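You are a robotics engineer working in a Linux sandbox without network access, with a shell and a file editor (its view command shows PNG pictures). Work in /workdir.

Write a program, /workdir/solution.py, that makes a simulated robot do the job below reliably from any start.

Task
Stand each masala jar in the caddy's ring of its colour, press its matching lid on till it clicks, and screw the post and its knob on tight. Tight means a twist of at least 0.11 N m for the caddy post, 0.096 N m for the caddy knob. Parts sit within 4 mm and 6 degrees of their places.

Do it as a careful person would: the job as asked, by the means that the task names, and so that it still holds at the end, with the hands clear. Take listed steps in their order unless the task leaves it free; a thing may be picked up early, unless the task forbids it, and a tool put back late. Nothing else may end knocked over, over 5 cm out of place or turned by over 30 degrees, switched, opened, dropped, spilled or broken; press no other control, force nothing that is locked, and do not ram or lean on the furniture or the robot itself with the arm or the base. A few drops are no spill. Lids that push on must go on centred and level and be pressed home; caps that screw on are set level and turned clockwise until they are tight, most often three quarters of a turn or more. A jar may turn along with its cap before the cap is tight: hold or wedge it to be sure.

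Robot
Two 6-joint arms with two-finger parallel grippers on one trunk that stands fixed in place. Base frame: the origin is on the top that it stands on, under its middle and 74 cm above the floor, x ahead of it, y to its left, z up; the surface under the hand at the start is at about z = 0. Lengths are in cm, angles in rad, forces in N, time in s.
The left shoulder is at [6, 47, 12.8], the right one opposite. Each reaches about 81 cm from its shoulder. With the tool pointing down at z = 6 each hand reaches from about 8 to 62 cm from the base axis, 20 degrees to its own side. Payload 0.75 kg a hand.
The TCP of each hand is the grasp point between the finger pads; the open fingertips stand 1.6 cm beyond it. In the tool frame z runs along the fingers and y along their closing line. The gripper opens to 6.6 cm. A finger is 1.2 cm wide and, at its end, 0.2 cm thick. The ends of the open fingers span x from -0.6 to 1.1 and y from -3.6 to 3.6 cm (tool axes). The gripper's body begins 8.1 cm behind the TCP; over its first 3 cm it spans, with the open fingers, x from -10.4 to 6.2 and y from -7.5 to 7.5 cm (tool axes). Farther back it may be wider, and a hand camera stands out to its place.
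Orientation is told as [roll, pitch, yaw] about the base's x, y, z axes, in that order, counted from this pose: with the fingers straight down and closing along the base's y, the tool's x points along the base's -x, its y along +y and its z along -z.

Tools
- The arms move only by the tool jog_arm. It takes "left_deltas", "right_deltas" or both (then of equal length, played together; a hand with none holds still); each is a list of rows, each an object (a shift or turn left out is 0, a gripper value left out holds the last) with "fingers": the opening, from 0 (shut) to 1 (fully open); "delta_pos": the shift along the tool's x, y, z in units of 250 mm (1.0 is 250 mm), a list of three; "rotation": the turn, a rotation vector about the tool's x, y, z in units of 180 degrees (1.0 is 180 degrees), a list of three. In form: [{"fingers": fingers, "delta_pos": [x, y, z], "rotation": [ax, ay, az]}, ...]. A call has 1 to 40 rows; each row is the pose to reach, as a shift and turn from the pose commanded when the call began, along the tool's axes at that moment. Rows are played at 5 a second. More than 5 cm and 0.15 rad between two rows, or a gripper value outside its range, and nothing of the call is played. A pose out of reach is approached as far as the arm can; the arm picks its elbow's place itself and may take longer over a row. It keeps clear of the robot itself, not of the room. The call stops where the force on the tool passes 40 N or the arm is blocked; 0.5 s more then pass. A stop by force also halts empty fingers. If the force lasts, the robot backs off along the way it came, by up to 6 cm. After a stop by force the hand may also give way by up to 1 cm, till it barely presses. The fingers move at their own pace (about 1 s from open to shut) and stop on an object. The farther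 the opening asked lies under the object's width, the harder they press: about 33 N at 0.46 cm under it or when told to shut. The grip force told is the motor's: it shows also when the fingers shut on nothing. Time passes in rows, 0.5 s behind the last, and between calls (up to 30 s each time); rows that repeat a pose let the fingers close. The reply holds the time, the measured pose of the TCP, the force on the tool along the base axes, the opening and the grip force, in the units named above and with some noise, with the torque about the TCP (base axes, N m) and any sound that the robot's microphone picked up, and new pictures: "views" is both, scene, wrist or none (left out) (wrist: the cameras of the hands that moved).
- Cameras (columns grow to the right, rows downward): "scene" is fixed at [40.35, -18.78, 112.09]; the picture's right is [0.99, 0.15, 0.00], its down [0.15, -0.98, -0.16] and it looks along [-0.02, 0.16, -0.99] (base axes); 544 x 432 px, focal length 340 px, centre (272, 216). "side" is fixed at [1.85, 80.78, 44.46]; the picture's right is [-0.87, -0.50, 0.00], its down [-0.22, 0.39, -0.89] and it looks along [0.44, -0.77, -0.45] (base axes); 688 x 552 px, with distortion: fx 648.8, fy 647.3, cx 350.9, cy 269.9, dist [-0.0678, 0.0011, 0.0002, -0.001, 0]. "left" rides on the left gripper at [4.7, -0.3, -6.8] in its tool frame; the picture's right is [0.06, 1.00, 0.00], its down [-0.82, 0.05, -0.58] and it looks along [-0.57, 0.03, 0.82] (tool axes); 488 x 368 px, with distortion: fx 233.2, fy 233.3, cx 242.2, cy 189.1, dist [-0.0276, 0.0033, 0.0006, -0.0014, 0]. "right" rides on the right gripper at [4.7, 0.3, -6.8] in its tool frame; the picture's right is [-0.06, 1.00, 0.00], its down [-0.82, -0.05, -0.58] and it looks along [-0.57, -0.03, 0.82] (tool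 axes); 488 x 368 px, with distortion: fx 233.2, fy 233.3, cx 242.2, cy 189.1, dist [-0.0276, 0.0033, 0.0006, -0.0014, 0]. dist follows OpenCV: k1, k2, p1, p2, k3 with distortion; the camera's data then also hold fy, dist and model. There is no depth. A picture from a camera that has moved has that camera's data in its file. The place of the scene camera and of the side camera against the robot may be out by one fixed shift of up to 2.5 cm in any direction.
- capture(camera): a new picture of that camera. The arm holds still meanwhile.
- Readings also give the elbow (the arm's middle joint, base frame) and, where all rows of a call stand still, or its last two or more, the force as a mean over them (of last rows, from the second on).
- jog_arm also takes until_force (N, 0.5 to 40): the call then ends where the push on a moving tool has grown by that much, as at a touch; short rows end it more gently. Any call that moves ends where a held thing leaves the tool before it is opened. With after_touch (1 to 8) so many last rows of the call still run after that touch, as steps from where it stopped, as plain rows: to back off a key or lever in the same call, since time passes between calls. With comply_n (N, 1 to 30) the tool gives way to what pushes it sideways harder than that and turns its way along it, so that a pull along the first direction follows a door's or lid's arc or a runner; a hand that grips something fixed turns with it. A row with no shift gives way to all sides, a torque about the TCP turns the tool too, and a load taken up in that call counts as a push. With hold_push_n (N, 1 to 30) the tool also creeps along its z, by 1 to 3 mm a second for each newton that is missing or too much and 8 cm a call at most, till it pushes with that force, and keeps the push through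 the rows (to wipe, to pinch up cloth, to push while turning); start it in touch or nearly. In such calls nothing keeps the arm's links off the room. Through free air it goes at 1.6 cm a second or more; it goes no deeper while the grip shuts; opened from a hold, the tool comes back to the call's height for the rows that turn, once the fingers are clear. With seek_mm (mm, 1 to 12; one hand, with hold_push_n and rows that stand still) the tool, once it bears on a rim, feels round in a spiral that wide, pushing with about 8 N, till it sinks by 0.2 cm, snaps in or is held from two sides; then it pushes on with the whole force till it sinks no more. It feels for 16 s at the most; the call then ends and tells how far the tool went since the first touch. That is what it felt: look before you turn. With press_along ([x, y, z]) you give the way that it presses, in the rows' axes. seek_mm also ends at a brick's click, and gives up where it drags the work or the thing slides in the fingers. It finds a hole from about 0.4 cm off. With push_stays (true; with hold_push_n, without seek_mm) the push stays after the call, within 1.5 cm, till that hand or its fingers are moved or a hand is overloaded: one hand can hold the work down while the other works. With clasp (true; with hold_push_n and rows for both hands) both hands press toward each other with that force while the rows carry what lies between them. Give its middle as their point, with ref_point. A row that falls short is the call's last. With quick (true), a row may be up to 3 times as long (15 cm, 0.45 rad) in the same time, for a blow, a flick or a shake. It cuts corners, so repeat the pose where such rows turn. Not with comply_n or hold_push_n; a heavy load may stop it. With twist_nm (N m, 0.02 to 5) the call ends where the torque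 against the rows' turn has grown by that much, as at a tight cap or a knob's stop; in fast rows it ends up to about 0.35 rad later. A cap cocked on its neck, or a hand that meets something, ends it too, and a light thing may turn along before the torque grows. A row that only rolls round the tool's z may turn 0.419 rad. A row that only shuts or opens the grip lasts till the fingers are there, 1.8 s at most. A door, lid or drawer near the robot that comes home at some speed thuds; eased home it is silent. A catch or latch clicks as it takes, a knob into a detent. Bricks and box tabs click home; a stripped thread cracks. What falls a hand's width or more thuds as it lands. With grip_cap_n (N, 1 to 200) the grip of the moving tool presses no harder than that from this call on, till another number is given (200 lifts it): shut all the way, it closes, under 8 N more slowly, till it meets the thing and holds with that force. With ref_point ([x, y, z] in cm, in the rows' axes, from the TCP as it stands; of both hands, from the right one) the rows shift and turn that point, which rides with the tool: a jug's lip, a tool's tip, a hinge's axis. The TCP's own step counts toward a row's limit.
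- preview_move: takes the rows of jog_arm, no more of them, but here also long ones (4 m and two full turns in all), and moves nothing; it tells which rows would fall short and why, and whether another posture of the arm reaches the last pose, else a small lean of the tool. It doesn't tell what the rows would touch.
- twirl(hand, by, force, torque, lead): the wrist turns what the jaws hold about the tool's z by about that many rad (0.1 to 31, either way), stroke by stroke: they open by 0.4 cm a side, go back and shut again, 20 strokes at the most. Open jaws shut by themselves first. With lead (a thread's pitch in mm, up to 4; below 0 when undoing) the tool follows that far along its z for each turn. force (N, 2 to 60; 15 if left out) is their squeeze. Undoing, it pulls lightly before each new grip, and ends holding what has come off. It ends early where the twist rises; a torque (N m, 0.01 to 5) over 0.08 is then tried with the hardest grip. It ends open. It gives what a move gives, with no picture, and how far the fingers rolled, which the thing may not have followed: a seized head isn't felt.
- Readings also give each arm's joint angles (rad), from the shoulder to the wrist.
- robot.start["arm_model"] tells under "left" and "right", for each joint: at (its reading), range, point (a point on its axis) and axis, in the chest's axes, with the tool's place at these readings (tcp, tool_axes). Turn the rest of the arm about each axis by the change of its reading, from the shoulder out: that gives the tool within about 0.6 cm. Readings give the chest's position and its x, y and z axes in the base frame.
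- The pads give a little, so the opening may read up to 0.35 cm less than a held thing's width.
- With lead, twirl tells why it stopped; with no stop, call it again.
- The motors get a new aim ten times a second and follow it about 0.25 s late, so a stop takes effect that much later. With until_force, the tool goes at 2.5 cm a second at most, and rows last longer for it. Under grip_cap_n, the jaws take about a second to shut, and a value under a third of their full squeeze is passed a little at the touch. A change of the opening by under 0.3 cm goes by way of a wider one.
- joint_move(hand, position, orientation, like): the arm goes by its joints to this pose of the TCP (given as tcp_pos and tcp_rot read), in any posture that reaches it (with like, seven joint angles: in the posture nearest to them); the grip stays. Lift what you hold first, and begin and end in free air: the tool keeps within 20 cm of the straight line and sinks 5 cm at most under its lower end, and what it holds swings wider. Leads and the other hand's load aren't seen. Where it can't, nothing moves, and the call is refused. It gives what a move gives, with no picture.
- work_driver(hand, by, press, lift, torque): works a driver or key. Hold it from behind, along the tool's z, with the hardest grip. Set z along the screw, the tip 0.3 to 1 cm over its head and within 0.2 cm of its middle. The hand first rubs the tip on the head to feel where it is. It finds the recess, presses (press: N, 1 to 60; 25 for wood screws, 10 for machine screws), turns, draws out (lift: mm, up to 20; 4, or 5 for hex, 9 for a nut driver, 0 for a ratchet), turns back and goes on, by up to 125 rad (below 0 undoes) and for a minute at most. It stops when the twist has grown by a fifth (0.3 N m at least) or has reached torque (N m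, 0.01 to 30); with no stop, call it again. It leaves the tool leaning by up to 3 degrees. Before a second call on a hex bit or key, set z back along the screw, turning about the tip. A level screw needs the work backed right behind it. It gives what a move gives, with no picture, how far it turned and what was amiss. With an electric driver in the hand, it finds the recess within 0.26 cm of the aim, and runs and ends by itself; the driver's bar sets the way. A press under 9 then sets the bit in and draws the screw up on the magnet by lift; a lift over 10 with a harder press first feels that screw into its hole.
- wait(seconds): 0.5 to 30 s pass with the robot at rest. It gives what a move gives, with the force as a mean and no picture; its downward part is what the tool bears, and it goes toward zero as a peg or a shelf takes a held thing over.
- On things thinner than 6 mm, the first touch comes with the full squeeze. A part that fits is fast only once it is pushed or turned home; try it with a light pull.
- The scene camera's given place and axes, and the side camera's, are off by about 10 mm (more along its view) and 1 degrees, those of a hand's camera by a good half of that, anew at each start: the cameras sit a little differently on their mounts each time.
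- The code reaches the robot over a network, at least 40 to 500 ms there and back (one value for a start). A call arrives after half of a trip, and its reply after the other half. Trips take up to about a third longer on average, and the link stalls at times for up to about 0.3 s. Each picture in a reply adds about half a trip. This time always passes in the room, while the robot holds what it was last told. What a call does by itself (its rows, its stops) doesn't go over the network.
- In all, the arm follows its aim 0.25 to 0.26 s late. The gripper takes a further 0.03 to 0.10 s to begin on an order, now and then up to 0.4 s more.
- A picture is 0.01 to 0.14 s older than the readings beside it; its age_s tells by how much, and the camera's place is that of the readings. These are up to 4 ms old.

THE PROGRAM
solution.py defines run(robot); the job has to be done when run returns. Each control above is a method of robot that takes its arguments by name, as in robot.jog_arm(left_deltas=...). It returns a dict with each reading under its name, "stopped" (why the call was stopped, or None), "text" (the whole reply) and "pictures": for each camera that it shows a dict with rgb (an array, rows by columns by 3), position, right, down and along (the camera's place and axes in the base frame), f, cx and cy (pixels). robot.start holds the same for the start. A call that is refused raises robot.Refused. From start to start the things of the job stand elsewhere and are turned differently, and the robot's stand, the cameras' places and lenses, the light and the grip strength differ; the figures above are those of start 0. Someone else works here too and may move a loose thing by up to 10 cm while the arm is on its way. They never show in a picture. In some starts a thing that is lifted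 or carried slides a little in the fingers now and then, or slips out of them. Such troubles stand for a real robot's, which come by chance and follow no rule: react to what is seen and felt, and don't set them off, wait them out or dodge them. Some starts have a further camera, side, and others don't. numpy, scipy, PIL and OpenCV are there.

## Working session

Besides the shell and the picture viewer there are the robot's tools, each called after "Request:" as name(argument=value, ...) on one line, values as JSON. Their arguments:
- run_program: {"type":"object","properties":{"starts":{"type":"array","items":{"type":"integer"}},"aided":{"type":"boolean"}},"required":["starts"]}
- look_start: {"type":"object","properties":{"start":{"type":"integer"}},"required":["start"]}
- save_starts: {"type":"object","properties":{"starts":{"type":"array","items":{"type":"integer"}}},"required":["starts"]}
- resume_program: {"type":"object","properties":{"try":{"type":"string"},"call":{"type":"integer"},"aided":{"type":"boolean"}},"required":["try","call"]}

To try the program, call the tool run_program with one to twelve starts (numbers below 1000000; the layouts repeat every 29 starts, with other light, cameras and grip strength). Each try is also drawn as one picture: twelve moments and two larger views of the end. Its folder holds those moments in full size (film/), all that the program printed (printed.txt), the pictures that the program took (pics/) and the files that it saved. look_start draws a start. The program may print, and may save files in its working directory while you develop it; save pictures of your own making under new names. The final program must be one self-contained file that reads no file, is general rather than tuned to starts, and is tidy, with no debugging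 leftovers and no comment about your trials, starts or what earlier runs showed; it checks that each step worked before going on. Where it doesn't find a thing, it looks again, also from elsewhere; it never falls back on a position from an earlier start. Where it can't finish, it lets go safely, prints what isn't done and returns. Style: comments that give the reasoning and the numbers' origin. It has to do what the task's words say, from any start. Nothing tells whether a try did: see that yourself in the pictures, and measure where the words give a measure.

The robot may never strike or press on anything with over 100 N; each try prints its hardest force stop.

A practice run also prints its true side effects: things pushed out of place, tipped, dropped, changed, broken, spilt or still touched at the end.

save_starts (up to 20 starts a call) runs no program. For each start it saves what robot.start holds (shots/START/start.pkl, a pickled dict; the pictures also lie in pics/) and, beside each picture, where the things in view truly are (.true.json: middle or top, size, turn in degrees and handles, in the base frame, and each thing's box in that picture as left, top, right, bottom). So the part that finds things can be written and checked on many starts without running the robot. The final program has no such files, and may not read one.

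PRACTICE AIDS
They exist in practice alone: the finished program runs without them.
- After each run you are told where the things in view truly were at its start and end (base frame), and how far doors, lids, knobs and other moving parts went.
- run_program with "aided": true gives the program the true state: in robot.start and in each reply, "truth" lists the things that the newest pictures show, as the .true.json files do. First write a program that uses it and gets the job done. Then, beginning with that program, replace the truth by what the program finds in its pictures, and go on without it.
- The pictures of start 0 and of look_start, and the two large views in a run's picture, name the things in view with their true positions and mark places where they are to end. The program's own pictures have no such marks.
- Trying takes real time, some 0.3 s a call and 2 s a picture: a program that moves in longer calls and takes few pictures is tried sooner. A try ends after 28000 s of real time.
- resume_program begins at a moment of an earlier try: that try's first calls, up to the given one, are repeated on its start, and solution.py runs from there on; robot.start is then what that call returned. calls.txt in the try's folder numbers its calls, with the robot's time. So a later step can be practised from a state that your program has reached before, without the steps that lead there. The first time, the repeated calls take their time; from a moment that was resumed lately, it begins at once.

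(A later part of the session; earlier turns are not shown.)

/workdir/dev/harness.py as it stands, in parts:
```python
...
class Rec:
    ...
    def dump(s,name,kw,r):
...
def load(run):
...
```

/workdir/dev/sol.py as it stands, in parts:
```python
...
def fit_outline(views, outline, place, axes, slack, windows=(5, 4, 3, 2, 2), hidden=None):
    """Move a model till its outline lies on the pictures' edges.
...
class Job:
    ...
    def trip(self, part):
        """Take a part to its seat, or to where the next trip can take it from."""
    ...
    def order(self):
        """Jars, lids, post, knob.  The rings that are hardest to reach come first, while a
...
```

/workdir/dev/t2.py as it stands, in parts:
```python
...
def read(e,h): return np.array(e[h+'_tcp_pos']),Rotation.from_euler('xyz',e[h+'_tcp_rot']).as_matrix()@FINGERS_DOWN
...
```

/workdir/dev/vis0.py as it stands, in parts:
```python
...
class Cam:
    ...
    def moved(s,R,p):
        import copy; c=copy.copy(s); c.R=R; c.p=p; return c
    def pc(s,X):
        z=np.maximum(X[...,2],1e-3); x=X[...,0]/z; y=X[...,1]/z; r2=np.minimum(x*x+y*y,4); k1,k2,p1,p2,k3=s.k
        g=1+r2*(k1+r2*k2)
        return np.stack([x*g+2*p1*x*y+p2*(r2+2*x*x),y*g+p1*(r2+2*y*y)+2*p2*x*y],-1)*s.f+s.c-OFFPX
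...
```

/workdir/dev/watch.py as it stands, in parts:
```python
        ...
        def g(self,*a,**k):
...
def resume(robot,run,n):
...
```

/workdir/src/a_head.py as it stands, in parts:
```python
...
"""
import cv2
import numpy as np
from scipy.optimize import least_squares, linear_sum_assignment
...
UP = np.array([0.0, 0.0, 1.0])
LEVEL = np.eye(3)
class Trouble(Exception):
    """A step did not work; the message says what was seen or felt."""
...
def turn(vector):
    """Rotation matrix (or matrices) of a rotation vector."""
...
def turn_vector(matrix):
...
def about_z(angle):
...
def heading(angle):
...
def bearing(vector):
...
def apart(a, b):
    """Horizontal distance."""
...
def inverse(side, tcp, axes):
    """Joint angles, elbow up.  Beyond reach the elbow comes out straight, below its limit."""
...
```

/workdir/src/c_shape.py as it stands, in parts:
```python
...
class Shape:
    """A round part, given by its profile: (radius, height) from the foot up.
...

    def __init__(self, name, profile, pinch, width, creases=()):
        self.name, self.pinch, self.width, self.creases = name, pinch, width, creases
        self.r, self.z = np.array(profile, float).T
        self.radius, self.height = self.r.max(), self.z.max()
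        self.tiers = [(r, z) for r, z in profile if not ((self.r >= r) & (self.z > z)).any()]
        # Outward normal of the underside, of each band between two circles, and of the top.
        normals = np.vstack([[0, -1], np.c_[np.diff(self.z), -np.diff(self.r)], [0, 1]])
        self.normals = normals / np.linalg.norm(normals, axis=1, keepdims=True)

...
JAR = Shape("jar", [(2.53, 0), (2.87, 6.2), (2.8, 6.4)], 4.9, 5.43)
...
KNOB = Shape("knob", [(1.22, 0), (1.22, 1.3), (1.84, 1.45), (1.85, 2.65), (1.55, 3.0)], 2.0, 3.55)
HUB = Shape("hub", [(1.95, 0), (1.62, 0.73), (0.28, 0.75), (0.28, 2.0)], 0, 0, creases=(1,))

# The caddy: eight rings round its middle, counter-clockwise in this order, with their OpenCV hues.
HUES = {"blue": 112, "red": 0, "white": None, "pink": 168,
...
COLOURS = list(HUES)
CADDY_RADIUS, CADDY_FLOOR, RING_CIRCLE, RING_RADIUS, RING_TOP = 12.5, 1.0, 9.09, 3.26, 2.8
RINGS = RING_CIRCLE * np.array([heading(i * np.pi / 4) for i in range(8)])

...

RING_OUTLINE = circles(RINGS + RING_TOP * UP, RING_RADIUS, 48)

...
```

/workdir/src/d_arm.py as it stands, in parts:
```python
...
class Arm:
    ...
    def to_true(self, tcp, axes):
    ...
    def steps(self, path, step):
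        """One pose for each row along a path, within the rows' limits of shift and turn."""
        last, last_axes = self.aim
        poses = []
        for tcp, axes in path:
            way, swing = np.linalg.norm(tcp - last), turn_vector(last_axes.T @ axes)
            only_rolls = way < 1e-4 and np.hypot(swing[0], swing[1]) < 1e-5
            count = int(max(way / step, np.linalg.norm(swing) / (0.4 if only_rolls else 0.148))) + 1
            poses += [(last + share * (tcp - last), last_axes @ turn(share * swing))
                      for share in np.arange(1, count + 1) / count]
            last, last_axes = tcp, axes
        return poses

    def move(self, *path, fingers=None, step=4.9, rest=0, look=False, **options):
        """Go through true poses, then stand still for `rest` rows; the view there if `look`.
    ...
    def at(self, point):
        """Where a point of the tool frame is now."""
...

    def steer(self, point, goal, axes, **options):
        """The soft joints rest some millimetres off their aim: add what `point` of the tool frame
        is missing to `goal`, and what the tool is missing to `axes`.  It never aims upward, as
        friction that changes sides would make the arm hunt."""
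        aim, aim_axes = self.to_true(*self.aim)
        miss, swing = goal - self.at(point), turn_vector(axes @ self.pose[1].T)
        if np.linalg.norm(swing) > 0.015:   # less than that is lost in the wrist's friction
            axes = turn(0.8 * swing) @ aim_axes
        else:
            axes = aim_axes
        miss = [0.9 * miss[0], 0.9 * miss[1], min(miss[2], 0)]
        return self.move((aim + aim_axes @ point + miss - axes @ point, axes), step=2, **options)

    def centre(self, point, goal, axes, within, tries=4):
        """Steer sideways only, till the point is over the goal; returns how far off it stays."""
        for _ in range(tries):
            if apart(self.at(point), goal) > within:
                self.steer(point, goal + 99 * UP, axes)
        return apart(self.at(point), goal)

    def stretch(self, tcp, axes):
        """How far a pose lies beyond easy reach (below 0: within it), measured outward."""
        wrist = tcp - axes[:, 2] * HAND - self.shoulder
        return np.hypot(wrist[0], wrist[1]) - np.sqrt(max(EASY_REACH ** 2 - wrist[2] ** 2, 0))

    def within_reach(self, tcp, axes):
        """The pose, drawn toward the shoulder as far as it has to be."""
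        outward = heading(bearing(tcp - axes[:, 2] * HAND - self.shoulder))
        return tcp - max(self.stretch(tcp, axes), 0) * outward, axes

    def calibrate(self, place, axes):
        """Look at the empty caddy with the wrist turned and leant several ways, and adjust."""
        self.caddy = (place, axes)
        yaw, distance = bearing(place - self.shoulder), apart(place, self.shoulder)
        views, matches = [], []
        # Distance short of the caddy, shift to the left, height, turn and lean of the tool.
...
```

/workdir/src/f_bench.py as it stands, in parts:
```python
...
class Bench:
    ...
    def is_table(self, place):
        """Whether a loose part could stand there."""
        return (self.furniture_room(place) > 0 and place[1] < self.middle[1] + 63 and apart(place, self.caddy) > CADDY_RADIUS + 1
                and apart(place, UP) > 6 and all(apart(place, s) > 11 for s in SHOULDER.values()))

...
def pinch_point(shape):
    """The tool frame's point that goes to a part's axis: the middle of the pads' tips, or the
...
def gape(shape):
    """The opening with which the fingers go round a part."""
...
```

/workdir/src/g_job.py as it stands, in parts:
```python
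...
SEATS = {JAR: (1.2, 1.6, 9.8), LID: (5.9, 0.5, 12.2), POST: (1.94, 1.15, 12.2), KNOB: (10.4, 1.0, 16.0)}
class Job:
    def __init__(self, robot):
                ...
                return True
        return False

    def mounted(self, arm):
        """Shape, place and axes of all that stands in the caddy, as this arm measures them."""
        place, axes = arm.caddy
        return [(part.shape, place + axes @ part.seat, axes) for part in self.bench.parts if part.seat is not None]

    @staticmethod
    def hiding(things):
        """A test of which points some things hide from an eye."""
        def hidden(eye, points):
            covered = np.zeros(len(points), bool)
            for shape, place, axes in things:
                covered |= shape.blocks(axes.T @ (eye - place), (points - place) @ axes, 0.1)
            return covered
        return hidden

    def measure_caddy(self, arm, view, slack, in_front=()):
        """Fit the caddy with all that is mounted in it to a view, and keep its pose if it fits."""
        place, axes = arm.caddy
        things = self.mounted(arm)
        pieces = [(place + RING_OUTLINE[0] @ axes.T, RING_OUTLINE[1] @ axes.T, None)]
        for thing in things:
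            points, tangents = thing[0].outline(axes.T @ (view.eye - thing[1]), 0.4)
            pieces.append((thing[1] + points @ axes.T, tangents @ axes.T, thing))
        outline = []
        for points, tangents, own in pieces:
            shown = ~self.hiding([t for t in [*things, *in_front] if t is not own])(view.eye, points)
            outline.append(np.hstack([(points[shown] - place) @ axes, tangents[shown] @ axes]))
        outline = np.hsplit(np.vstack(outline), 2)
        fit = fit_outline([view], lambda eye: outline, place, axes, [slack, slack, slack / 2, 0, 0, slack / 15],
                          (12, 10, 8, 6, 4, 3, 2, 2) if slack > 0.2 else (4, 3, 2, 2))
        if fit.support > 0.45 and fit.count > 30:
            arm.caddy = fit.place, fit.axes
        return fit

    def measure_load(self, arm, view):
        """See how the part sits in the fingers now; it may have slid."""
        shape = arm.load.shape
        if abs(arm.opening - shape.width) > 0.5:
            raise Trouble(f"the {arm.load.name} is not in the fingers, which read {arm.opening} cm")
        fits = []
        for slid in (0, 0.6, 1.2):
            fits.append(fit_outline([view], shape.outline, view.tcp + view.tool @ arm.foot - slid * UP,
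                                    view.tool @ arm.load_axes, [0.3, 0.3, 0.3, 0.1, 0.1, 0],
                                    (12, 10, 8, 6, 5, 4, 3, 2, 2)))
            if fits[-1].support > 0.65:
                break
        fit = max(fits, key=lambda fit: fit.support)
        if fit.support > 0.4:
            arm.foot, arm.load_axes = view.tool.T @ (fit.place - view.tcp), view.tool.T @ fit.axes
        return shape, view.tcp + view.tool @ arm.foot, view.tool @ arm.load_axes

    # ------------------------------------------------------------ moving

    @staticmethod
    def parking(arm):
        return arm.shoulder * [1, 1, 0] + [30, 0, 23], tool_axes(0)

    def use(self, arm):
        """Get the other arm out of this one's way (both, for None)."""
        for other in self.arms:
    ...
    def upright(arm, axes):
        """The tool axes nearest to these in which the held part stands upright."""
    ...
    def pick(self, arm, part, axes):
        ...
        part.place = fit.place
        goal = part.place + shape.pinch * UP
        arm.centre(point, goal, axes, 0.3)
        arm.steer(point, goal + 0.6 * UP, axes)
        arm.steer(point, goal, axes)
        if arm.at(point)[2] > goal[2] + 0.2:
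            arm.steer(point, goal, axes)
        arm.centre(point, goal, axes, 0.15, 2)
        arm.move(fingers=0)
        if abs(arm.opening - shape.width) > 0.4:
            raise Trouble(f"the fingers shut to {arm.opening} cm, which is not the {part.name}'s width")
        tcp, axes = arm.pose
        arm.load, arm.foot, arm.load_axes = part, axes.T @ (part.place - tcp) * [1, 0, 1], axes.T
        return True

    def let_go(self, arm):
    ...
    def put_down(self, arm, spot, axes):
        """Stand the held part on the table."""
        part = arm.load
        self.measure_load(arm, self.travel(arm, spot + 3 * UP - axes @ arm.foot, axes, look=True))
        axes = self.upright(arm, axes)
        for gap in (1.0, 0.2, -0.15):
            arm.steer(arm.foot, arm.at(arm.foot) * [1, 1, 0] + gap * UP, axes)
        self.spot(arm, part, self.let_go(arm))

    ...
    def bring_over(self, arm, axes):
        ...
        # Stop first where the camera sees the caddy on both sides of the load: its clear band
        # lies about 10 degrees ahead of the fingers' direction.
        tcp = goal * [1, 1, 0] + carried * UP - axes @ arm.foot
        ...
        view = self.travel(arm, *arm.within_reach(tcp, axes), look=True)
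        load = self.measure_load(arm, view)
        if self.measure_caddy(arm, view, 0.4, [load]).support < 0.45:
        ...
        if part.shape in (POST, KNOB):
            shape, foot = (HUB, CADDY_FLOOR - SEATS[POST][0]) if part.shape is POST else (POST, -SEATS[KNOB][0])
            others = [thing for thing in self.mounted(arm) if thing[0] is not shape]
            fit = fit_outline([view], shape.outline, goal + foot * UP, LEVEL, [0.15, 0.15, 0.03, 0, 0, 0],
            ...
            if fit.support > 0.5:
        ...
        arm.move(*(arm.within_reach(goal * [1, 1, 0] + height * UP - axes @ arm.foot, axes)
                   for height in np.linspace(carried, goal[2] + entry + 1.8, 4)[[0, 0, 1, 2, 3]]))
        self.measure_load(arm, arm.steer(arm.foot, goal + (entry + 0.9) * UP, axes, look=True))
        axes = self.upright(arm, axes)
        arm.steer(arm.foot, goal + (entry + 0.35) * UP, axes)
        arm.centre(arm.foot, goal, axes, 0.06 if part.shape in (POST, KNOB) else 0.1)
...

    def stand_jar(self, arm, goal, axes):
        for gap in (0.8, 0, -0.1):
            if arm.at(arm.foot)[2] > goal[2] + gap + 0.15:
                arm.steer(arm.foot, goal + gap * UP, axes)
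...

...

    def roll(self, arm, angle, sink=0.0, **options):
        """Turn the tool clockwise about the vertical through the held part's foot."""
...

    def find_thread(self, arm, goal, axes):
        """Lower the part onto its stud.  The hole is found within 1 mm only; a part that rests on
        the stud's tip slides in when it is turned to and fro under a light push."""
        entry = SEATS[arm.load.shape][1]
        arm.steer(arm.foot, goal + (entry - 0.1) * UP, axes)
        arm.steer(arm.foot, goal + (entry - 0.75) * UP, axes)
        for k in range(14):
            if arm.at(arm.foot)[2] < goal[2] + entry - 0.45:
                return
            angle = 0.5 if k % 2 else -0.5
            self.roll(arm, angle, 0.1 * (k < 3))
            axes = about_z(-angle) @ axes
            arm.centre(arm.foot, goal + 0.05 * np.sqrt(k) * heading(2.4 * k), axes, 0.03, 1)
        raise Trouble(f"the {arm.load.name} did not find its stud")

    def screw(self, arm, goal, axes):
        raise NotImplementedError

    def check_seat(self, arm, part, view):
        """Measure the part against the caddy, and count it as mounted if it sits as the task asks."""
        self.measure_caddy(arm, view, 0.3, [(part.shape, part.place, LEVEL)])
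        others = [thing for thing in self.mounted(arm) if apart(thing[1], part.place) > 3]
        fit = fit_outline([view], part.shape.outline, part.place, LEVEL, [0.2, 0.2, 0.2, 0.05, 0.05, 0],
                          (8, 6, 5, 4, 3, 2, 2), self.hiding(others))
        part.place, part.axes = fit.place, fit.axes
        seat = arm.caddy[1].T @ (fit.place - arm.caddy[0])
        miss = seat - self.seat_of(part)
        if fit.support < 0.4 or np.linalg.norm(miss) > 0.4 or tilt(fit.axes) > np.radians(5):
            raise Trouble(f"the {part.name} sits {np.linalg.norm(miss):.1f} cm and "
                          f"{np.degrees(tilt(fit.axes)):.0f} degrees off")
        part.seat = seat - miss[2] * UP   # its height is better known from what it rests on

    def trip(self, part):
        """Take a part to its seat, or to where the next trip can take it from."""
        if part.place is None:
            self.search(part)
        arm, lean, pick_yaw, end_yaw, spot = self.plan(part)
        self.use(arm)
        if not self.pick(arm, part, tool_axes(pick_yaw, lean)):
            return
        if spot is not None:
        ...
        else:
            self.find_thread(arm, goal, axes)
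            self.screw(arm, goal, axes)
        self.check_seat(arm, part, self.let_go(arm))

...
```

View /workdir/tmp/a.png

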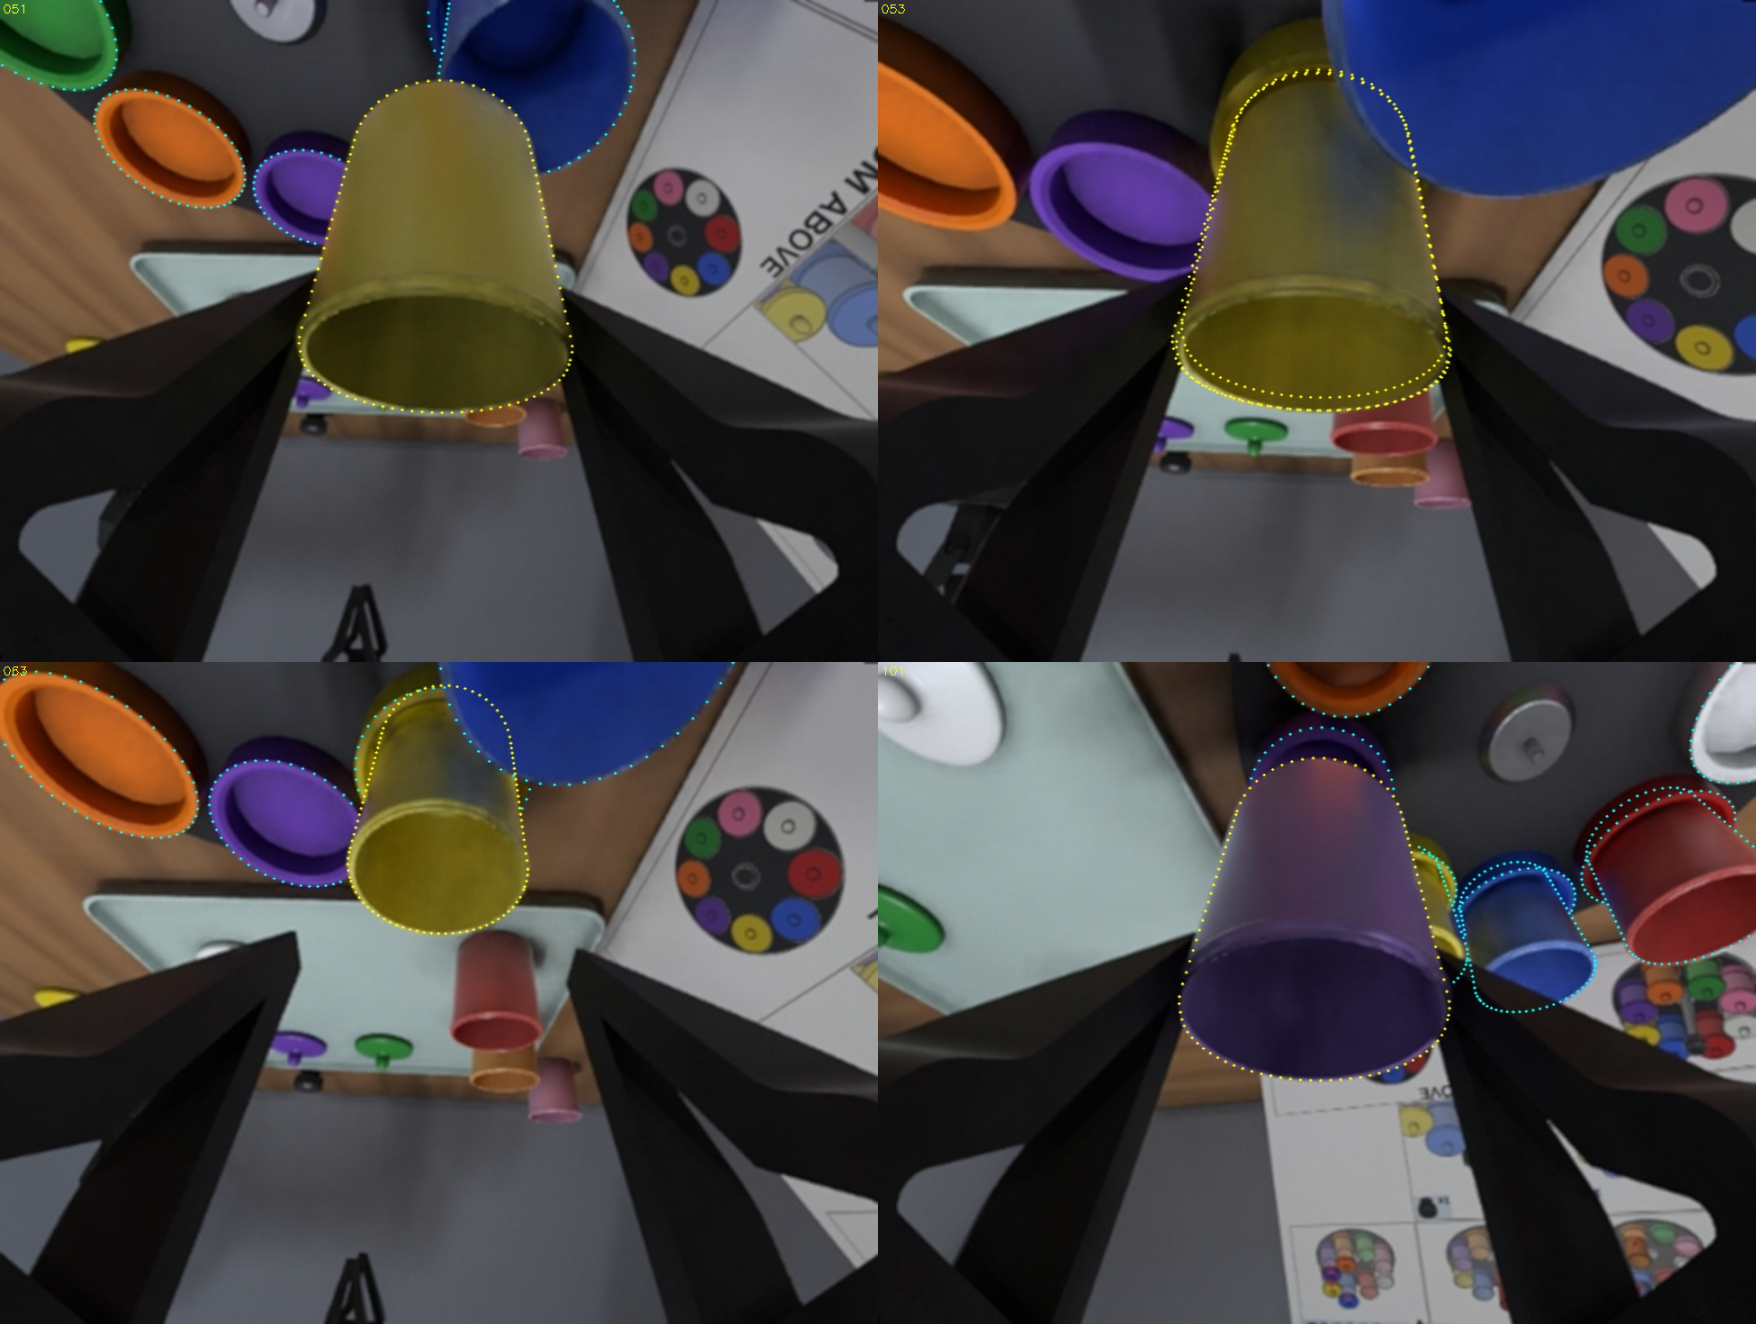

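```bash
cd /workdir; python3 - <<'EOF'
import re
def sub(f,a,b):
    s=open(f).read(); assert s.count(a)==1,(f,a[:60],s.count(a)); open(f,'w').write(s.replace(a,b))
def between(f,a,b,new):
    s=open(f).read(); i=s.index(a); j=s.index(b,i); open(f,'w').write(s[:i]+new+s[j:])
c='src/c_shape.py'; d='src/d_arm.py'; g='src/g_job.py'
sub(c,'''    def __init__(self, name, profile, pinch, width, creases=()):''','''    def __init__(self, name, profile, pinch=None, width=None, creases=()):''')
sub(c,'''HUB = Shape("hub", [(1.95, 0), (1.62, 0.73), (0.28, 0.75), (0.28, 2.0)], 0, 0, creases=(1,))
''','''# The caddy is a round plate with eight rings and, in its middle, a hub that bears the post's stud.
PLATE = Shape("plate", [(12.5, 0), (12.5, 1.0)])
RING = Shape("ring", [(3.26, 0), (3.26, 1.8)], creases=(1,))
HUB = Shape("hub", [(1.95, 0), (1.62, 0.73), (0.28, 0.75), (0.28, 2.0)], creases=(1,))
''')
sub(c,'''# The caddy: eight rings round its middle, counter-clockwise in this order, with their OpenCV hues.''','''# The rings follow each other counter-clockwise in this order; the numbers are OpenCV hues.''')
sub(c,'''CADDY_RADIUS, CADDY_FLOOR, RING_CIRCLE, RING_RADIUS, RING_TOP = 12.5, 1.0, 9.09, 3.26, 2.8
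RINGS = RING_CIRCLE * np.array([heading(i * np.pi / 4) for i in range(8)])''','''RINGS = 9.09 * np.array([heading(i * np.pi / 4) for i in range(8)])
RING_TOP = PLATE.height + RING.height''')
sub(c,'RING_TOP * UP, RING_RADIUS, 48','RING_TOP * UP, RING.radius, 48')
s=open('src/f_bench.py').read().replace('CADDY_RADIUS','PLATE.radius'); open('src/f_bench.py','w').write(s)
between(d,'            only_rolls = way','            poses += [(last +','''            count = int(max(way / step, np.linalg.norm(swing) / 0.148)) + 1
''')
between(d,'    def steer(','    def stretch(','''    def steer(self, point, goal, axes, **options):
        """The soft joints rest some millimetres off their aim: add what `point` of the tool frame
        is missing to `goal`, and what the tool is missing to `axes`.  Up to 3 mm too low are left
        alone, as friction that changes sides would make the arm hunt."""
        aim, aim_axes = self.to_true(*self.aim)
        miss, swing = goal - self.at(point), turn_vector(axes @ self.pose[1].T)
        if np.linalg.norm(swing) > 0.015:   # less than that is lost in the wrist's friction
            axes = turn(0.8 * swing) @ aim_axes
        else:
            axes = aim_axes
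        miss = [0.9 * miss[0], 0.9 * miss[1], miss[2] - np.clip(miss[2], 0, 0.3)]
        return self.move((aim + aim_axes @ point + miss - axes @ point, axes), step=2, **options)

    def centre(self, point, goal, axes, within, tries=4):
        """Steer sideways only, till the point is over the goal; returns how far off it stays."""
        height = self.at(point)[2]
        for _ in range(tries):
            if apart(self.at(point), goal) > within:
                self.steer(point, np.r_[goal[:2], max(height, self.at(point)[2])], axes)
        return apart(self.at(point), goal)

    def roll(self, point, axes, angle, sink=0.0, **options):
        """Turn the tool clockwise about the vertical through a point of its frame; returns the
        axes it has reached.  What the aim is set off from `axes` to make up for sag stays put."""
        aim, aim_axes = self.to_true(*self.aim)
        pivot, sag, before, path = aim + aim_axes @ point, aim_axes @ axes.T, self.pose[1], []
        for share in np.linspace(0, 1, int(abs(angle) / 0.145) + 2)[1:]:
            turned = sag @ about_z(-share * angle) @ axes
            path.append((pivot - share * sink * UP - turned @ point, turned))
        self.move(*path, **options)
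        if self.reply["stopped"]:
            angle = bearing(before[:, 1]) - bearing(self.pose[1][:, 1])
        return about_z(-angle) @ axes

''')
between(g,'    def mounted(self, arm):','    @staticmethod\n    def hiding','''    def mounted(self, arm):
        """Shape, place and axes of the caddy's pieces and all that stands in it, as this arm measures them."""
        place, axes = arm.caddy
        pieces = [(PLATE, np.zeros(3)), (HUB, PLATE.height * UP)] + [(RING, ring + PLATE.height * UP) for ring in RINGS]
        pieces += [(part.shape, part.seat) for part in self.bench.parts if part.seat is not None]
        return [(shape, place + axes @ seat, axes) for shape, seat in pieces]

''')
between(g,'    def measure_caddy(','    # ------------------------------------------------------------ moving','''    def measure_caddy(self, arm, view, slack, in_front=()):
        """Fit the caddy with all that is mounted in it to a view, and keep its pose if it fits."""
        place, axes = arm.caddy
        things, outline = self.mounted(arm), []
        for own in things:
            points, tangents = own[0].outline(axes.T @ (view.eye - own[1]), 0.4)
            points = own[1] + points @ axes.T
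            shown = ~self.hiding([thing for thing in [*things[1:], *in_front] if thing is not own])(view.eye, points)
            outline.append(np.hstack([(points[shown] - place) @ axes, tangents[shown]]))
        outline = np.hsplit(np.vstack(outline), 2)
        fit = fit_outline([view], lambda eye: outline, place, axes, [slack, slack, slack / 2, 0, 0, slack / 15],
                          (12, 10, 8, 6, 4, 3, 2, 2))
        if fit.support > 0.45 and fit.count > 30:
            arm.caddy = fit.place, fit.axes
        return fit

    def measure_load(self, arm, view, first=False):
        """See how the part sits in the fingers now.  It may have slid or swung between the pads,
        but it stays midway between them and square to them."""
        shape = arm.load.shape
        if abs(arm.opening - shape.width) > 0.5:
            raise Trouble(f"the {arm.load.name} is not in the fingers, which read {arm.opening} cm")
        own, hidden = copy.copy(view), self.hiding(self.mounted(arm)[1:])
        own.eye, own.axes = arm.mount   # the fit runs in the tool frame, about the pinched point
        pinch = shape.pinch * UP

        def outline(eye):
            points, tangents = shape.outline(eye + pinch)
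            return points - pinch, tangents

        def fit(slid, slack, windows):
            return fit_outline([own], outline, arm.foot + arm.load_axes @ pinch - slid * view.tool[2], arm.load_axes,
                               [slack, 0.02, slack, 0.01, slack / 3, 0], windows,
                               lambda eye, points: hidden(view.eye, view.tcp + points @ view.tool.T))

        best = fit(0, 0.01, (2, 2))
        for slid in (0, 0.5, 1.0):
            if best.support < 0.7 or first and not slid:
                moved = fit(slid, 0.3, (12, 10, 8, 6, 5, 4, 3, 2, 2))
                best = moved if moved.support > max(best.support + (0 if first else 0.1), 0.4) else best
        arm.foot, arm.load_axes = best.place - best.axes @ pinch, best.axes
        return shape, view.tcp + view.tool @ arm.foot, view.tool @ arm.load_axes

''')
sub('src/a_head.py','import cv2\n','import copy\n\nimport cv2\n')
sub(g,'axes @ arm.foot, axes, look=True))\n        axes = self.upright(arm, axes)\n        for gap in (1.0','axes @ arm.foot, axes, look=True), first=True)\n        axes = self.upright(arm, axes)\n        for gap in (1.0')
sub(g,'load = self.measure_load(arm, view)','load = self.measure_load(arm, view, first=True)')
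sub(g,'CADDY_FLOOR - SEATS','PLATE.height - SEATS')
sub(g,'others = [thing for thing in self.mounted(arm) if thing[0] is not shape]','others = [thing for thing in self.mounted(arm) if thing[0] not in (shape, PLATE)]')
sub(g,'''goal[2] + entry + 1.8, 4)[[0, 0, 1, 2, 3]]))
        self.measure_load(arm, arm.steer(arm.foot, goal + (entry + 0.9) * UP, axes, look=True))''','''goal[2] + entry + 2, 4)[[0, 0, 1, 2, 3]]))
        self.measure_load(arm, arm.steer(arm.foot, goal + (entry + 1.1) * UP, axes, look=True))''')
sub(g,'goal + (entry + 0.35) * UP','goal + (entry + 0.4) * UP')
sub(g,'''        for gap in (0.8, 0, -0.1):
            if arm.at(arm.foot)[2] > goal[2] + gap + 0.15:''','''        for gap in (0.8, 0.05, 0.05):
            if arm.at(arm.foot)[2] > goal[2] + gap + 0.25:''')
between(g,'    def roll(self, arm','    def check_seat(','''    def find_thread(self, arm, goal, axes):
        """Lower the part onto its stud.  The hole is found within 1 mm only; a part that rests on
        the stud's tip slides in when it is turned to and fro under a light push."""
        entry = SEATS[arm.load.shape][1]
        arm.steer(arm.foot, goal + (entry - 0.1) * UP, axes)
        arm.steer(arm.foot, goal + (entry - 0.75) * UP, axes)
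        for k in range(14):
            if arm.at(arm.foot)[2] < goal[2] + entry - 0.45:
                return axes
            axes = arm.roll(arm.foot, axes, 0.5 if k % 2 else -0.5, 0.1 * (k < 3))
            arm.centre(arm.foot, goal + 0.05 * np.sqrt(k) * heading(2.4 * k), axes, 0.03, 1)
        raise Trouble(f"the {arm.load.name} did not find its stud")

    @staticmethod
    def turn_room(arm, axes, sense):
        """How far the hand can roll about the held part, clockwise (1) or back (-1)."""
        foot, angle = arm.at(arm.foot), 0.0
        while angle < 5:
            turned = about_z(-sense * (angle + 0.1)) @ axes
            pose = foot - turned @ arm.foot, turned
            if arm.stretch(*pose) > 0.2 or sense * inverse(arm.side, *pose)[5] > 2.5:
                break
            angle += 0.1
        return angle

    @staticmethod
    def twist(arm):
        """The torque with which the hand turns clockwise, its roll joint's friction included."""
        return -np.dot(arm.reply[arm.side + "_ft_torque"], arm.pose[1][:, 2])

    def regrip(self, arm, axes):
        """Open, roll back, see where the part stands and grip it again."""
        part, shape, point = arm.load, arm.load.shape, pinch_point(arm.load.shape)
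        part.place = arm.at(arm.foot)
        arm.move(fingers=gape(shape))
        axes = arm.roll(point, axes, -self.turn_room(arm, axes, -1))
        view = arm.steer(point, part.place + shape.pinch * UP, axes, look=True)
        fit = fit_outline([view], shape.outline, part.place, LEVEL, [0.2, 0.2, 0.05, 0, 0, 0], (12, 10, 8, 6, 4, 3, 2, 2))
        if fit.support > 0.4:
            part.place = fit.place
        arm.centre(point, part.place, axes, 0.08, 3)
        self.grip(arm, part)
        return axes

    def screw(self, arm, axes):
        """Turn the part home, stroke by stroke, then creep on till it is tight."""
        turned = 0
        while turned < 45:
            room = self.turn_room(arm, axes, 1)
            if room < 0.8:
                axes = self.regrip(arm, axes)
                room = self.turn_room(arm, axes, 1)
            before, axes = axes, arm.roll(arm.foot, axes, room, room / (2 * np.pi) * 0.1, twist_nm=0.06)
            turned += (bearing(before[:, 1]) - bearing(axes[:, 1]) + 0.3) % (2 * np.pi) - 0.3
            print(turned, arm.reply["stopped"], self.twist(arm), arm.at(arm.foot), arm.reply[arm.side + "_force"])
            if arm.reply["stopped"]:
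                if self.turn_room(arm, axes, 1) < 0.8:
                    axes = self.regrip(arm, axes)
                twists = []
                for _ in range(8):
                    axes = arm.roll(arm.foot, axes, 0.1)
                    twists.append(self.twist(arm))
                    if twists[-1] > 0.2:
                        break
                print(np.round(twists, 3))
                if max(twists) > 0.16:
                    return
        raise Trouble(f"the {arm.load.name} turns without getting tight")

''')
sub(g,'''        arm.move(fingers=0)
        if abs(arm.opening - shape.width) > 0.4:
            raise Trouble(f"the fingers shut to {arm.opening} cm, which is not the {part.name}'s width")
        tcp, axes = arm.pose
        arm.load, arm.foot, arm.load_axes = part, axes.T @ (part.place - tcp) * [1, 0, 1], axes.T
        return True
''','''        self.grip(arm, part)
        return True

    @staticmethod
    def grip(arm, part):
        arm.move(fingers=0)
        if abs(arm.opening - part.shape.width) > 0.4:
            raise Trouble(f"the fingers shut to {arm.opening} cm, which is not the {part.name}'s width")
        tcp, axes = arm.pose
        arm.load, arm.foot, arm.load_axes = part, axes.T @ (part.place - tcp) * [1, 0, 1], axes.T
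''')
sub(g,'''            self.find_thread(arm, goal, axes)
            self.screw(arm, goal, axes)''','''            self.screw(arm, self.find_thread(arm, goal, axes))''')
sub(g,'''        others = [thing for thing in self.mounted(arm) if apart(thing[1], part.place) > 3]''','''        others = [thing for thing in self.mounted(arm) if thing[0] is RING or apart(thing[1], part.place) > 3]''')
EOF
bash dev/build.sh
cat > dev/t11.py <<'EOF'
from watch import *
from dv import *
import glob,time
run='017_start8'
L={e['n']:e for e in load(run)}
S=sorted(int(f.split('_')[-1][:-4]) for f in glob.glob('/workdir/runs/%s/state_*.pkl'%run))
def state(n): return pickle.load(open('/workdir/runs/%s/state_%d.pkl'%(run,n),'rb'))
for n in (35,42,51,63,86,94,101,110,118,125,133,141,148,156,164):
    job=state(max(s for s in S if s<=n)); e=L[n]; side=list(e['pictures'])[0]; arm=[a for a in job.arms if a.side==side][0]
    arm.reply=e; view=arm.view(); front=[]
    if n not in S:
        pe=[x for k,x in L.items() if k<n and x['tag']=='pick'][-1]; arm.reply=pe; tcp,ax=arm.pose; arm.reply=e
        arm.load=job.bench.parts[0]; arm.load_axes=ax.T; arm.foot=pinch_point(JAR)-ax.T@UP*JAR.pinch; f0=arm.foot
        front=[job.measure_load(arm,view,True)]; print('   load',arm.foot-f0,np.degrees(turn_vector(arm.load_axes@ax)))
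    c0=arm.caddy; t=time.time(); f=job.measure_caddy(arm,view,.4,front); t=time.time()-t
    s=[]
    for d in ([1.5,0,0],[0,1.5,0],[-3,2,0],[2,-5,0]):
        arm.caddy=(c0[0]+d,c0[1]); g=job.measure_caddy(arm,view,.4,front); s.append('%.2f(%.1f)'%(g.support,apart(g.place,c0[0])))
    print(n,'%.2f'%f.support,f.count,f.place-c0[0],'%.2f'%np.degrees(turn_vector(f.axes@c0[1].T))[2],'%.1fs'%t,*s)
EOF
cd dev; python3 t11.py
```

```text
   load [-0.086 -0.001  0.054] [ 0.055 -0.092 -0.   ]
35 0.73 153 [ 0.029 -0.104 -0.027] -0.06 0.0s 0.25(1.1) 0.22(1.4) 0.14(3.8) 0.14(6.4)
42 0.73 173 [ 0.009 -0.015  0.024] 0.03 0.0s 0.28(1.0) 0.21(0.8) 0.19(3.6) 0.20(5.7)
   load [-0.041 -0.01  -0.066] [ 0.19   0.403 -0.   ]
51 0.75 187 [ 0.053 -0.028  0.082] 0.12 0.0s 0.27(0.7) 0.31(0.4) 0.14(3.3) 0.24(5.8)
63 0.66 163 [-0.013 -0.025 -0.015] -0.06 0.0s 0.23(0.6) 0.65(0.0) 0.14(3.6) 0.14(5.4)
   load [-0.085 -0.015 -0.205] [0.196 0.534 0.   ]
86 0.78 308 [ 0.003  0.038 -0.054] 0.12 0.0s 0.50(0.2) 0.76(0.0) 0.12(3.5) 0.21(6.1)
94 0.75 361 [-0.003 -0.002  0.036] -0.01 0.0s 0.24(0.8) 0.35(0.5) 0.08(3.5) 0.18(5.8)
   load [-0.022  0.035  0.007] [-0.221  1.733  0.   ]
101 0.68 281 [ 0.003 -0.01   0.012] -0.04 0.1s 0.69(0.0) 0.20(1.1) 0.08(3.2) 0.19(5.8)
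110 0.59 261 [-0.027 -0.01   0.079] 0.10 0.1s 0.53(0.0) 0.15(0.9) 0.10(3.3) 0.14(5.7)
   load [-0.168  0.013 -0.16 ] [-0.26  -1.747 -0.   ]
118 0.75 259 [-0.048  0.162  0.146] -0.04 0.1s 0.25(0.9) 0.43(0.5) 0.08(3.9) 0.17(6.1)
125 0.76 379 [0.004 0.002 0.017] 0.03 0.1s 0.24(1.2) 0.33(1.0) 0.10(3.8) 0.20(5.8)
   load [-0.014  0.021 -0.05 ] [ 0.089 -0.018 -0.   ]
133 0.72 287 [-0.042 -0.023  0.029] -0.05 0.1s 0.71(0.0) 0.29(0.6) 0.08(3.2) 0.18(6.0)
141 0.70 479 [ 0.017 -0.001  0.014] 0.09 0.1s 0.69(0.0) 0.68(0.0) 0.14(2.7) 0.15(6.1)
   load [-0.035  0.028 -0.075] [-0.25   0.262  0.   ]
148 0.73 301 [0.029 0.05  0.014] -0.06 0.1s 0.33(0.4) 0.69(0.1) 0.10(4.1) 0.24(6.2)
156 0.74 537 [ 0.005 -0.015  0.023] -0.01 0.1s 0.44(0.3) 0.72(0.0) 0.13(4.1) 0.14(5.9)
   load [-0.114  0.003  0.126] [-0.352 -0.588  0.   ]
164 0.67 214 [0.082 0.005 0.035] 0.07 0.1s 0.67(0.1) 0.20(1.3) 0.13(3.0) 0.15(5.1)
```

```bash
cd /workdir; cat > solution.py <<'EOF'
import sys; sys.path.insert(0,'/workdir/dev')
from watch import *
def run(robot):
    rec,job=resume(robot,'017_start8',156)
    for part in job.order():
        for k in range(4):
            if part.seat is None: job.trip(part)
        print(part.name,part.seat is not None,rec.n)
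    pickle.dump(job,open('state_%d.pkl'%rec.n,'wb'))
EOF
sed -n 155,158p runs/017_start8/calls.txt | cut -c1-150
```

```text
155 304.4 s jog_arm
156 306.1 s jog_arm
157 310.0 s jog_arm
158 313.1 s jog_arm
```

Request:
resume_program(try="017_start8", call=156, aided=true)

```text
start 8: the program crashed; ended at 380 s after 43 calls; force stops 0; side effects: none; picture: runs/018_start8/film.png
truly, at the start (base frame, cm): spice caddy middle [37.1, 3.5, 1.5], turned -92.0 degrees; masala jar middle [37.1, -17.5, 3.6], turned -90.0 degrees; masala jar middle [46.9, 24.5, 3.6], turned -50.0 degrees; masala jar middle [13.6, 28.4, 3.2], turned 63.0 degrees; masala jar middle [48.8, -27.3, 3.6], turned 123.0 degrees; masala jar middle [42.7, 54.1, 3.2], turned 113.0 degrees; masala jar middle [56.5, -41.4, 3.2], turned 58.0 degrees; masala jar middle [37.3, 43.3, 3.6], turned 172.0 degrees; masala jar middle [46.9, -17.5, 3.6], turned -170.0 degrees; masala jar lid middle [27.2, 29.4, 1.9], turned -31.0 degrees; masala jar lid middle [7.2, -29.2, 1.5], turned 118.0 degrees; masala jar lid middle [27.3, -36.5, 1.9], turned -90.0 degrees; masala jar lid middle [32.4, 52.5, 1.5], turned 7.0 degrees; masala jar lid middle [37.0, -36.3, 1.9], turned -134.0 degrees; masala jar lid middle [27.3, 43.5, 1.9], turned -90.0 degrees; masala jar lid middle [27.9, -20.4, 1.9], turned 1.0 degrees
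truly, at the end (base frame, cm): spice caddy middle [37.1, 3.5, 1.5], turned -92.0 degrees; masala jar middle [46.2, 3.1, 4.4], turned -83.0 degrees; masala jar middle [43.3, -3.3, 4.4], turned -114.0 degrees; masala jar middle [36.8, -5.6, 4.4], turned 111.0 degrees; masala jar middle [30.5, -2.7, 4.4], turned -129.0 degrees; masala jar middle [28.1, 3.7, 4.4], turned 39.0 degrees; masala jar middle [30.9, 10.0, 4.4], turned 109.0 degrees; masala jar middle [37.4, 12.5, 4.4], turned 130.0 degrees; masala jar middle [43.7, 9.6, 4.4], turned -92.0 degrees; masala jar lid middle [46.2, 3.1, 8.6], turned -40.0 degrees; masala jar lid middle [7.2, -29.2, 1.5], turned 118.0 degrees; masala jar lid middle [27.3, -36.5, 1.9], turned -90.0 degrees; masala jar lid middle [32.4, 52.5, 1.5], turned 7.0 degrees; masala jar lid middle [37.0, -36.3, 1.9], turned -134.0 degrees; masala jar lid middle [27.3, 43.5, 1.9], turned -90.0 degrees; masala jar lid middle [27.9, -20.4, 1.9], turned 1.0 degrees
blue jar True 156
yellow jar True 156
red jar True 156
purple jar True 156
orange jar True 156
green jar True 156
white jar True 156
pink jar True 173
blue lid True 189
Traceback (most recent call last):
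  File "solution.py", line 7, in run
    if part.seat is None: job.trip(part)
                          ~~~~~~~~^^^^^^
  File "/workdir/dev/watch.py", line 41, in g
    try: r=f(self,*a,**k)
           ~^^^^^^^^^^^^^
  File "/workdir/dev/sol.py", line 1242, in trip
    if not self.pick(arm, part, tool_axes(pick_yaw, lean)):
           ~~~~~~~~~^^^^^^^^^^^^^^^^^^^^^^^^^^^^^^^^^^^^^^
  File "/workdir/dev/watch.py", line 41, in g
    try: r=f(self,*a,**k)
           ~^^^^^^^^^^^^^
  File "/workdir/dev/sol.py", line 1054, in pick
    self.search(part)
    ~~~~~~~~~~~^^^^^^
  File "/workdir/dev/watch.py", line 41, in g
    try: r=f(self,*a,**k)
           ~^^^^^^^^^^^^^
  File "/workdir/dev/sol.py", line 883, in search
    self.allot(self.overview(arm, nudge), [p for p in self.bench.parts if p.seat is None])
               ~~~~~~~~~~~~~^^^^^^^^^^^^
  File "/workdir/dev/sol.py", line 856, in overview
    views.append(arm.swing(*pose, look=True) if views else self.travel(arm, *pose, fingers=OPEN, look=True))
                 ~~~~~~~~~^^^^^^^^^^^^^^^^^^
  File "/workdir/dev/sol.py", line 546, in swing
    return self.move(*self.arc(self.to_true(*self.aim), (tcp, axes)), **options)
           ~~~~~~~~~^^^^^^^^^^^^^^^^^^^^^^^^^^^^^^^^^^^^^^^^^^^^^^^^^^^^^^^^^^^^
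  File "/workdir/dev/sol.py", line 527, in move
    raise Trouble(f"the {self.side} arm stopped: {self.reply['stopped']}")
sol.Trouble: the right arm stopped: stopped in row 4 (right hand): the arm was blocked (upper arm on something outside); the commanded pose is now the measured one
```

```bash
cd /workdir; cut -c1-170 runs/018_start8/detail.txt | tail -n 52; tail -n 11 runs/018_start8/replies.txt | cut -c1-200; ls runs/018_start8/pics | tail
```

```text
  width 5.41 grip 33.0
[164 t=314.6] bring_over right 
  [165] fit fit: d [-0.001  0.015  0.016] turn [ 0.075 -0.127 -0.   ] sup 0.37 n 30 sd [0.077 0.121 0.07 ]
  [165] fit fit: d [-0.134 -0.017  0.269] turn [ 0.004 -0.402 -0.   ] sup 0.72 n 59 sd [0.116 0.068 0.071]
  [165] fit measure_caddy: d [0.097 0.004 0.044] turn [-0.   -0.   -0.06] sup 0.69 n 228 sd [0.092 0.044 0.125]
  [167] steer r -0.12 t 0.00 z -0.58 ang 0.014 F [3.5, 9.0, 0.1]
  [167] fit fit: d [ 0.003 -0.002 -0.006] turn [ 0.343  0.046 -0.   ] sup 0.68 n 54 sd [0.064 0.066 0.056]
  [167] fit fit: d [ 0.008 -0.001 -0.013] turn [ 0.401  0.065 -0.   ] sup 0.72 n 57 sd [0.116 0.069 0.073]
  [167] fit fit: d [-0.162 -0.003 -0.481] turn [ 0.357  0.051 -0.   ] sup 0.70 n 55 sd [0.115 0.068 0.073]
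  [167] fit fit: d [-0.131 -0.014  0.047] turn [ 0.051  2.874 -0.   ] sup 0.52 n 33 sd [0.866 0.057 2.873]
  [168] steer r -0.05 t -0.04 z -0.30 ang 0.004 F [4.0, 10.7, -0.9]
[168 t=324.2] stand_jar right  
  [169] steer r -0.03 t -0.07 z 0.21 ang 0.001 F [3.8, 10.5, -0.7]
  [170] steer r 0.13 t -0.04 z 0.53 ang 0.009 F [3.2, 6.1, 0.6]
  [171] steer r -0.03 t -0.05 z -0.13 ang 0.007 F [3.2, 7.8, -0.8]
[173 t=329.4] check_seat right pink jar 
  [173] fit measure_caddy: d [-0.008 -0.013  0.03 ] turn [-0.   0.  -0.1] sup 0.66 n 232 sd [0.054 0.033 0.081]
  [173] fit check_seat: d [ 0.003 -0.028  0.205] turn [ 1.214 -0.372  0.   ] sup 0.84 n 64 sd [0.201 0.301 0.143]
  seat off [ 0.034 -0.067  0.   ] tilt 1.3 true [30.9, 10.0, 4.4] tilt 0
[173 t=329.4] trip blue lid
[173 t=329.4] plan blue lid
  plan left lean 0.25 yaws -0.71 -0.84 from [27.027 28.965  0.2  ] wait None
[174 t=334.7] pick left blue lid 
  [175] fit spot: d [0.046 0.008 0.054] turn [0. 0. 0.] sup 0.83 n 81 sd [0.102 0.088 0.244]
  [177] steer r 0.14 t 0.10 z -0.09 ang 0.010 F [-0.5, 0.5, 2.2]
  [177] fit pick: d [-0.026  0.002  0.121] turn [-0.  0. -0.] sup 0.85 n 82 sd [0.063 0.054 0.117]
  [178] steer r 0.03 t 0.16 z -0.01 ang 0.011 F [-0.4, -0.3, 1.9]
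  [179] steer r -0.01 t -0.01 z -0.02 ang 0.013 F [0.5, -0.5, 1.2]
  width 1.35 grip 32.6
[180 t=344.1] bring_over left 
  [181] fit fit: d [ 0.016  0.007 -0.01 ] turn [ 0.206  0.092 -0.   ] sup 0.66 n 41 sd [0.066 0.106 0.081]
  [181] fit fit: d [ 0.118  0.001 -0.027] turn [ 0.034 -2.097 -0.   ] sup 0.90 n 57 sd [0.082 0.082 0.12 ]
  [181] fit measure_caddy: d [ 0.023 -0.051 -0.023] turn [-0.    -0.    -0.087] sup 0.55 n 170 sd [0.052 0.068 0.12 ]
  [183] steer r -0.10 t 0.05 z -0.81 ang 0.020 F [8.0, -7.8, 0.2]
  [183] fit fit: d [ 0.003  0.006 -0.   ] turn [ 0.006  0.187 -0.   ] sup 0.71 n 45 sd [0.06  0.086 0.079]
  [184] steer r 0.06 t -0.01 z -0.06 ang 0.003 F [7.5, -7.6, 0.1]
[184 t=352.4] press_lid left  
  [185] steer r 0.06 t -0.00 z 0.35 ang 0.005 F [7.7, -7.8, 2.3]
  [186] steer r 0.06 t 0.00 z 0.32 ang 0.012 F [7.1, -7.3, 4.5]
  [187] steer r -0.04 t -0.01 z -0.03 ang 0.012 F [7.3, -7.3, 4.1] heard: snap
[189 t=358.1] check_seat left blue lid 
  [189] fit measure_caddy: d [0.012 0.022 0.076] turn [-0.    -0.     0.116] sup 0.56 n 167 sd [0.049 0.064 0.138]
  [189] fit check_seat: d [ 0.039 -0.002 -0.045] turn [-0.072  0.669 -0.   ] sup 0.79 n 80 sd [0.103 0.104 0.225]
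  seat off [-0.008 -0.017  0.   ] tilt 0.7 true [46.2, 3.1, 8.6] tilt 0
[189 t=358.1] trip yellow lid
[189 t=358.1] plan yellow lid
  plan right lean -0.45 yaws 1.46 -1.08 from [  7.994 -29.637   0.2  ] wait None
[190 t=362.6] pick right yellow lid 
[192 t=366.6] search yellow lid
  TROUBLE in search the right arm stopped: stopped in row 4 (right hand): the arm was blocked (upper arm on something outside); the commanded pose is now the measured one
  TROUBLE in pick the right arm stopped: stopped in row 4 (right hand): the arm was blocked (upper arm on something outside); the commanded pose is now the measured one
  TROUBLE in trip the right arm stopped: stopped in row 4 (right hand): the arm was blocked (upper arm on something outside); the commanded pose is now the measured one
189 t=358.1 press_lid jog_arm {'left_deltas': 4, 'views': 'wrist'} | [45.68, 3.56, 16.05] [0.024, -0.22, -0.803] F[6.8, -7.0, 1.0] T[0.08, 0.07, -0.02] w3.15 g0.0 | 
190 t=362.6 plan jog_arm {'left_deltas': 16} | [36.13, 47.61, 22.85] [0.025, 0.012, 0.036] F[4.5, -1.0, 2.3] T[0.06, 0.05, -0.01] w3.15 g0.1 | 
191 t=365.5 pick jog_arm {'right_deltas': 26, 'views': 'wrist'} | [26.79, -31.83, 36.19] [0.054, 0.189, 0.636] F[2.1, 1.3, 2.0] T[0.08, -0.12, 0.0] w6.59 g0.1 | right hand out of reach, approached as 
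192 t=366.6 pick jog_arm {'right_deltas': 15, 'views': 'wrist'} | [26.74, -31.84, 36.19] [0.054, 0.19, 0.637] F[1.2, 0.7, 0.6] T[0.17, -0.07, 0.04] w6.59 g0.1 | right hand out of reach, approached as 
193 t=367.6 search jog_arm {'right_deltas': 20, 'views': 'wrist'} | [26.69, -31.9, 36.22] [0.054, 0.194, 0.637] F[2.8, 1.8, 1.4] T[0.08, 0.01, 0.03] w6.59 g0.1 | right hand out of reach, approached as
194 t=368.5 search jog_arm {'right_deltas': 13, 'views': 'wrist'} | [27.34, -31.81, 36.49] [0.061, 0.183, 0.599] F[-2.8, -1.2, -4.0] T[-0.06, -0.02, 0.0] w6.59 g0.1 | right hand out of reach, approach
195 t=370.1 search jog_arm {'right_deltas': 6, 'views': 'wrist'} | [33.59, -40.95, 35.35] [0.138, 0.206, 0.305] F[-4.4, -0.3, -2.8] T[-0.07, 0.13, -0.04] w6.59 g0.0 | right hand out of reach, approach
196 t=374.4 search jog_arm {'right_deltas': 18, 'views': 'wrist'} | [22.86, -25.26, 31.89] [-0.225, -0.021, 2.258] F[2.1, 2.3, 2.7] T[-0.06, 0.06, -0.02] w6.59 g0.0 | 
197 t=377.2 search jog_arm {'right_deltas': 10, 'views': 'wrist'} | [33.61, -29.0, 36.94] [-0.171, 0.555, -3.112] F[-0.3, -1.3, -2.8] T[-0.01, 0.16, 0.0] w6.59 g0.1 | 
198 t=378.6 search jog_arm {'right_deltas': 7, 'views': 'wrist'} | [37.81, -31.56, 37.24] [-0.126, 0.576, -2.845] F[-2.2, -0.7, -1.8] T[-0.13, 0.12, -0.03] w6.59 g0.0 | right hand out of reach, approa
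199 t=380.2 search jog_arm {'right_deltas': 10, 'views': 'wrist'} | [30.6, -30.68, 35.79] [-0.065, 0.588, -2.665] F[0.4, -0.8, -2.6] T[-0.07, 0.06, -0.06] w6.59 g0.0 | right hand out of reach, approac
233_right.json
233_right.png
234_right.json
234_right.png
235_right.json
235_right.png
236_right.json
236_right.png
237_right.json
237_right.png
```

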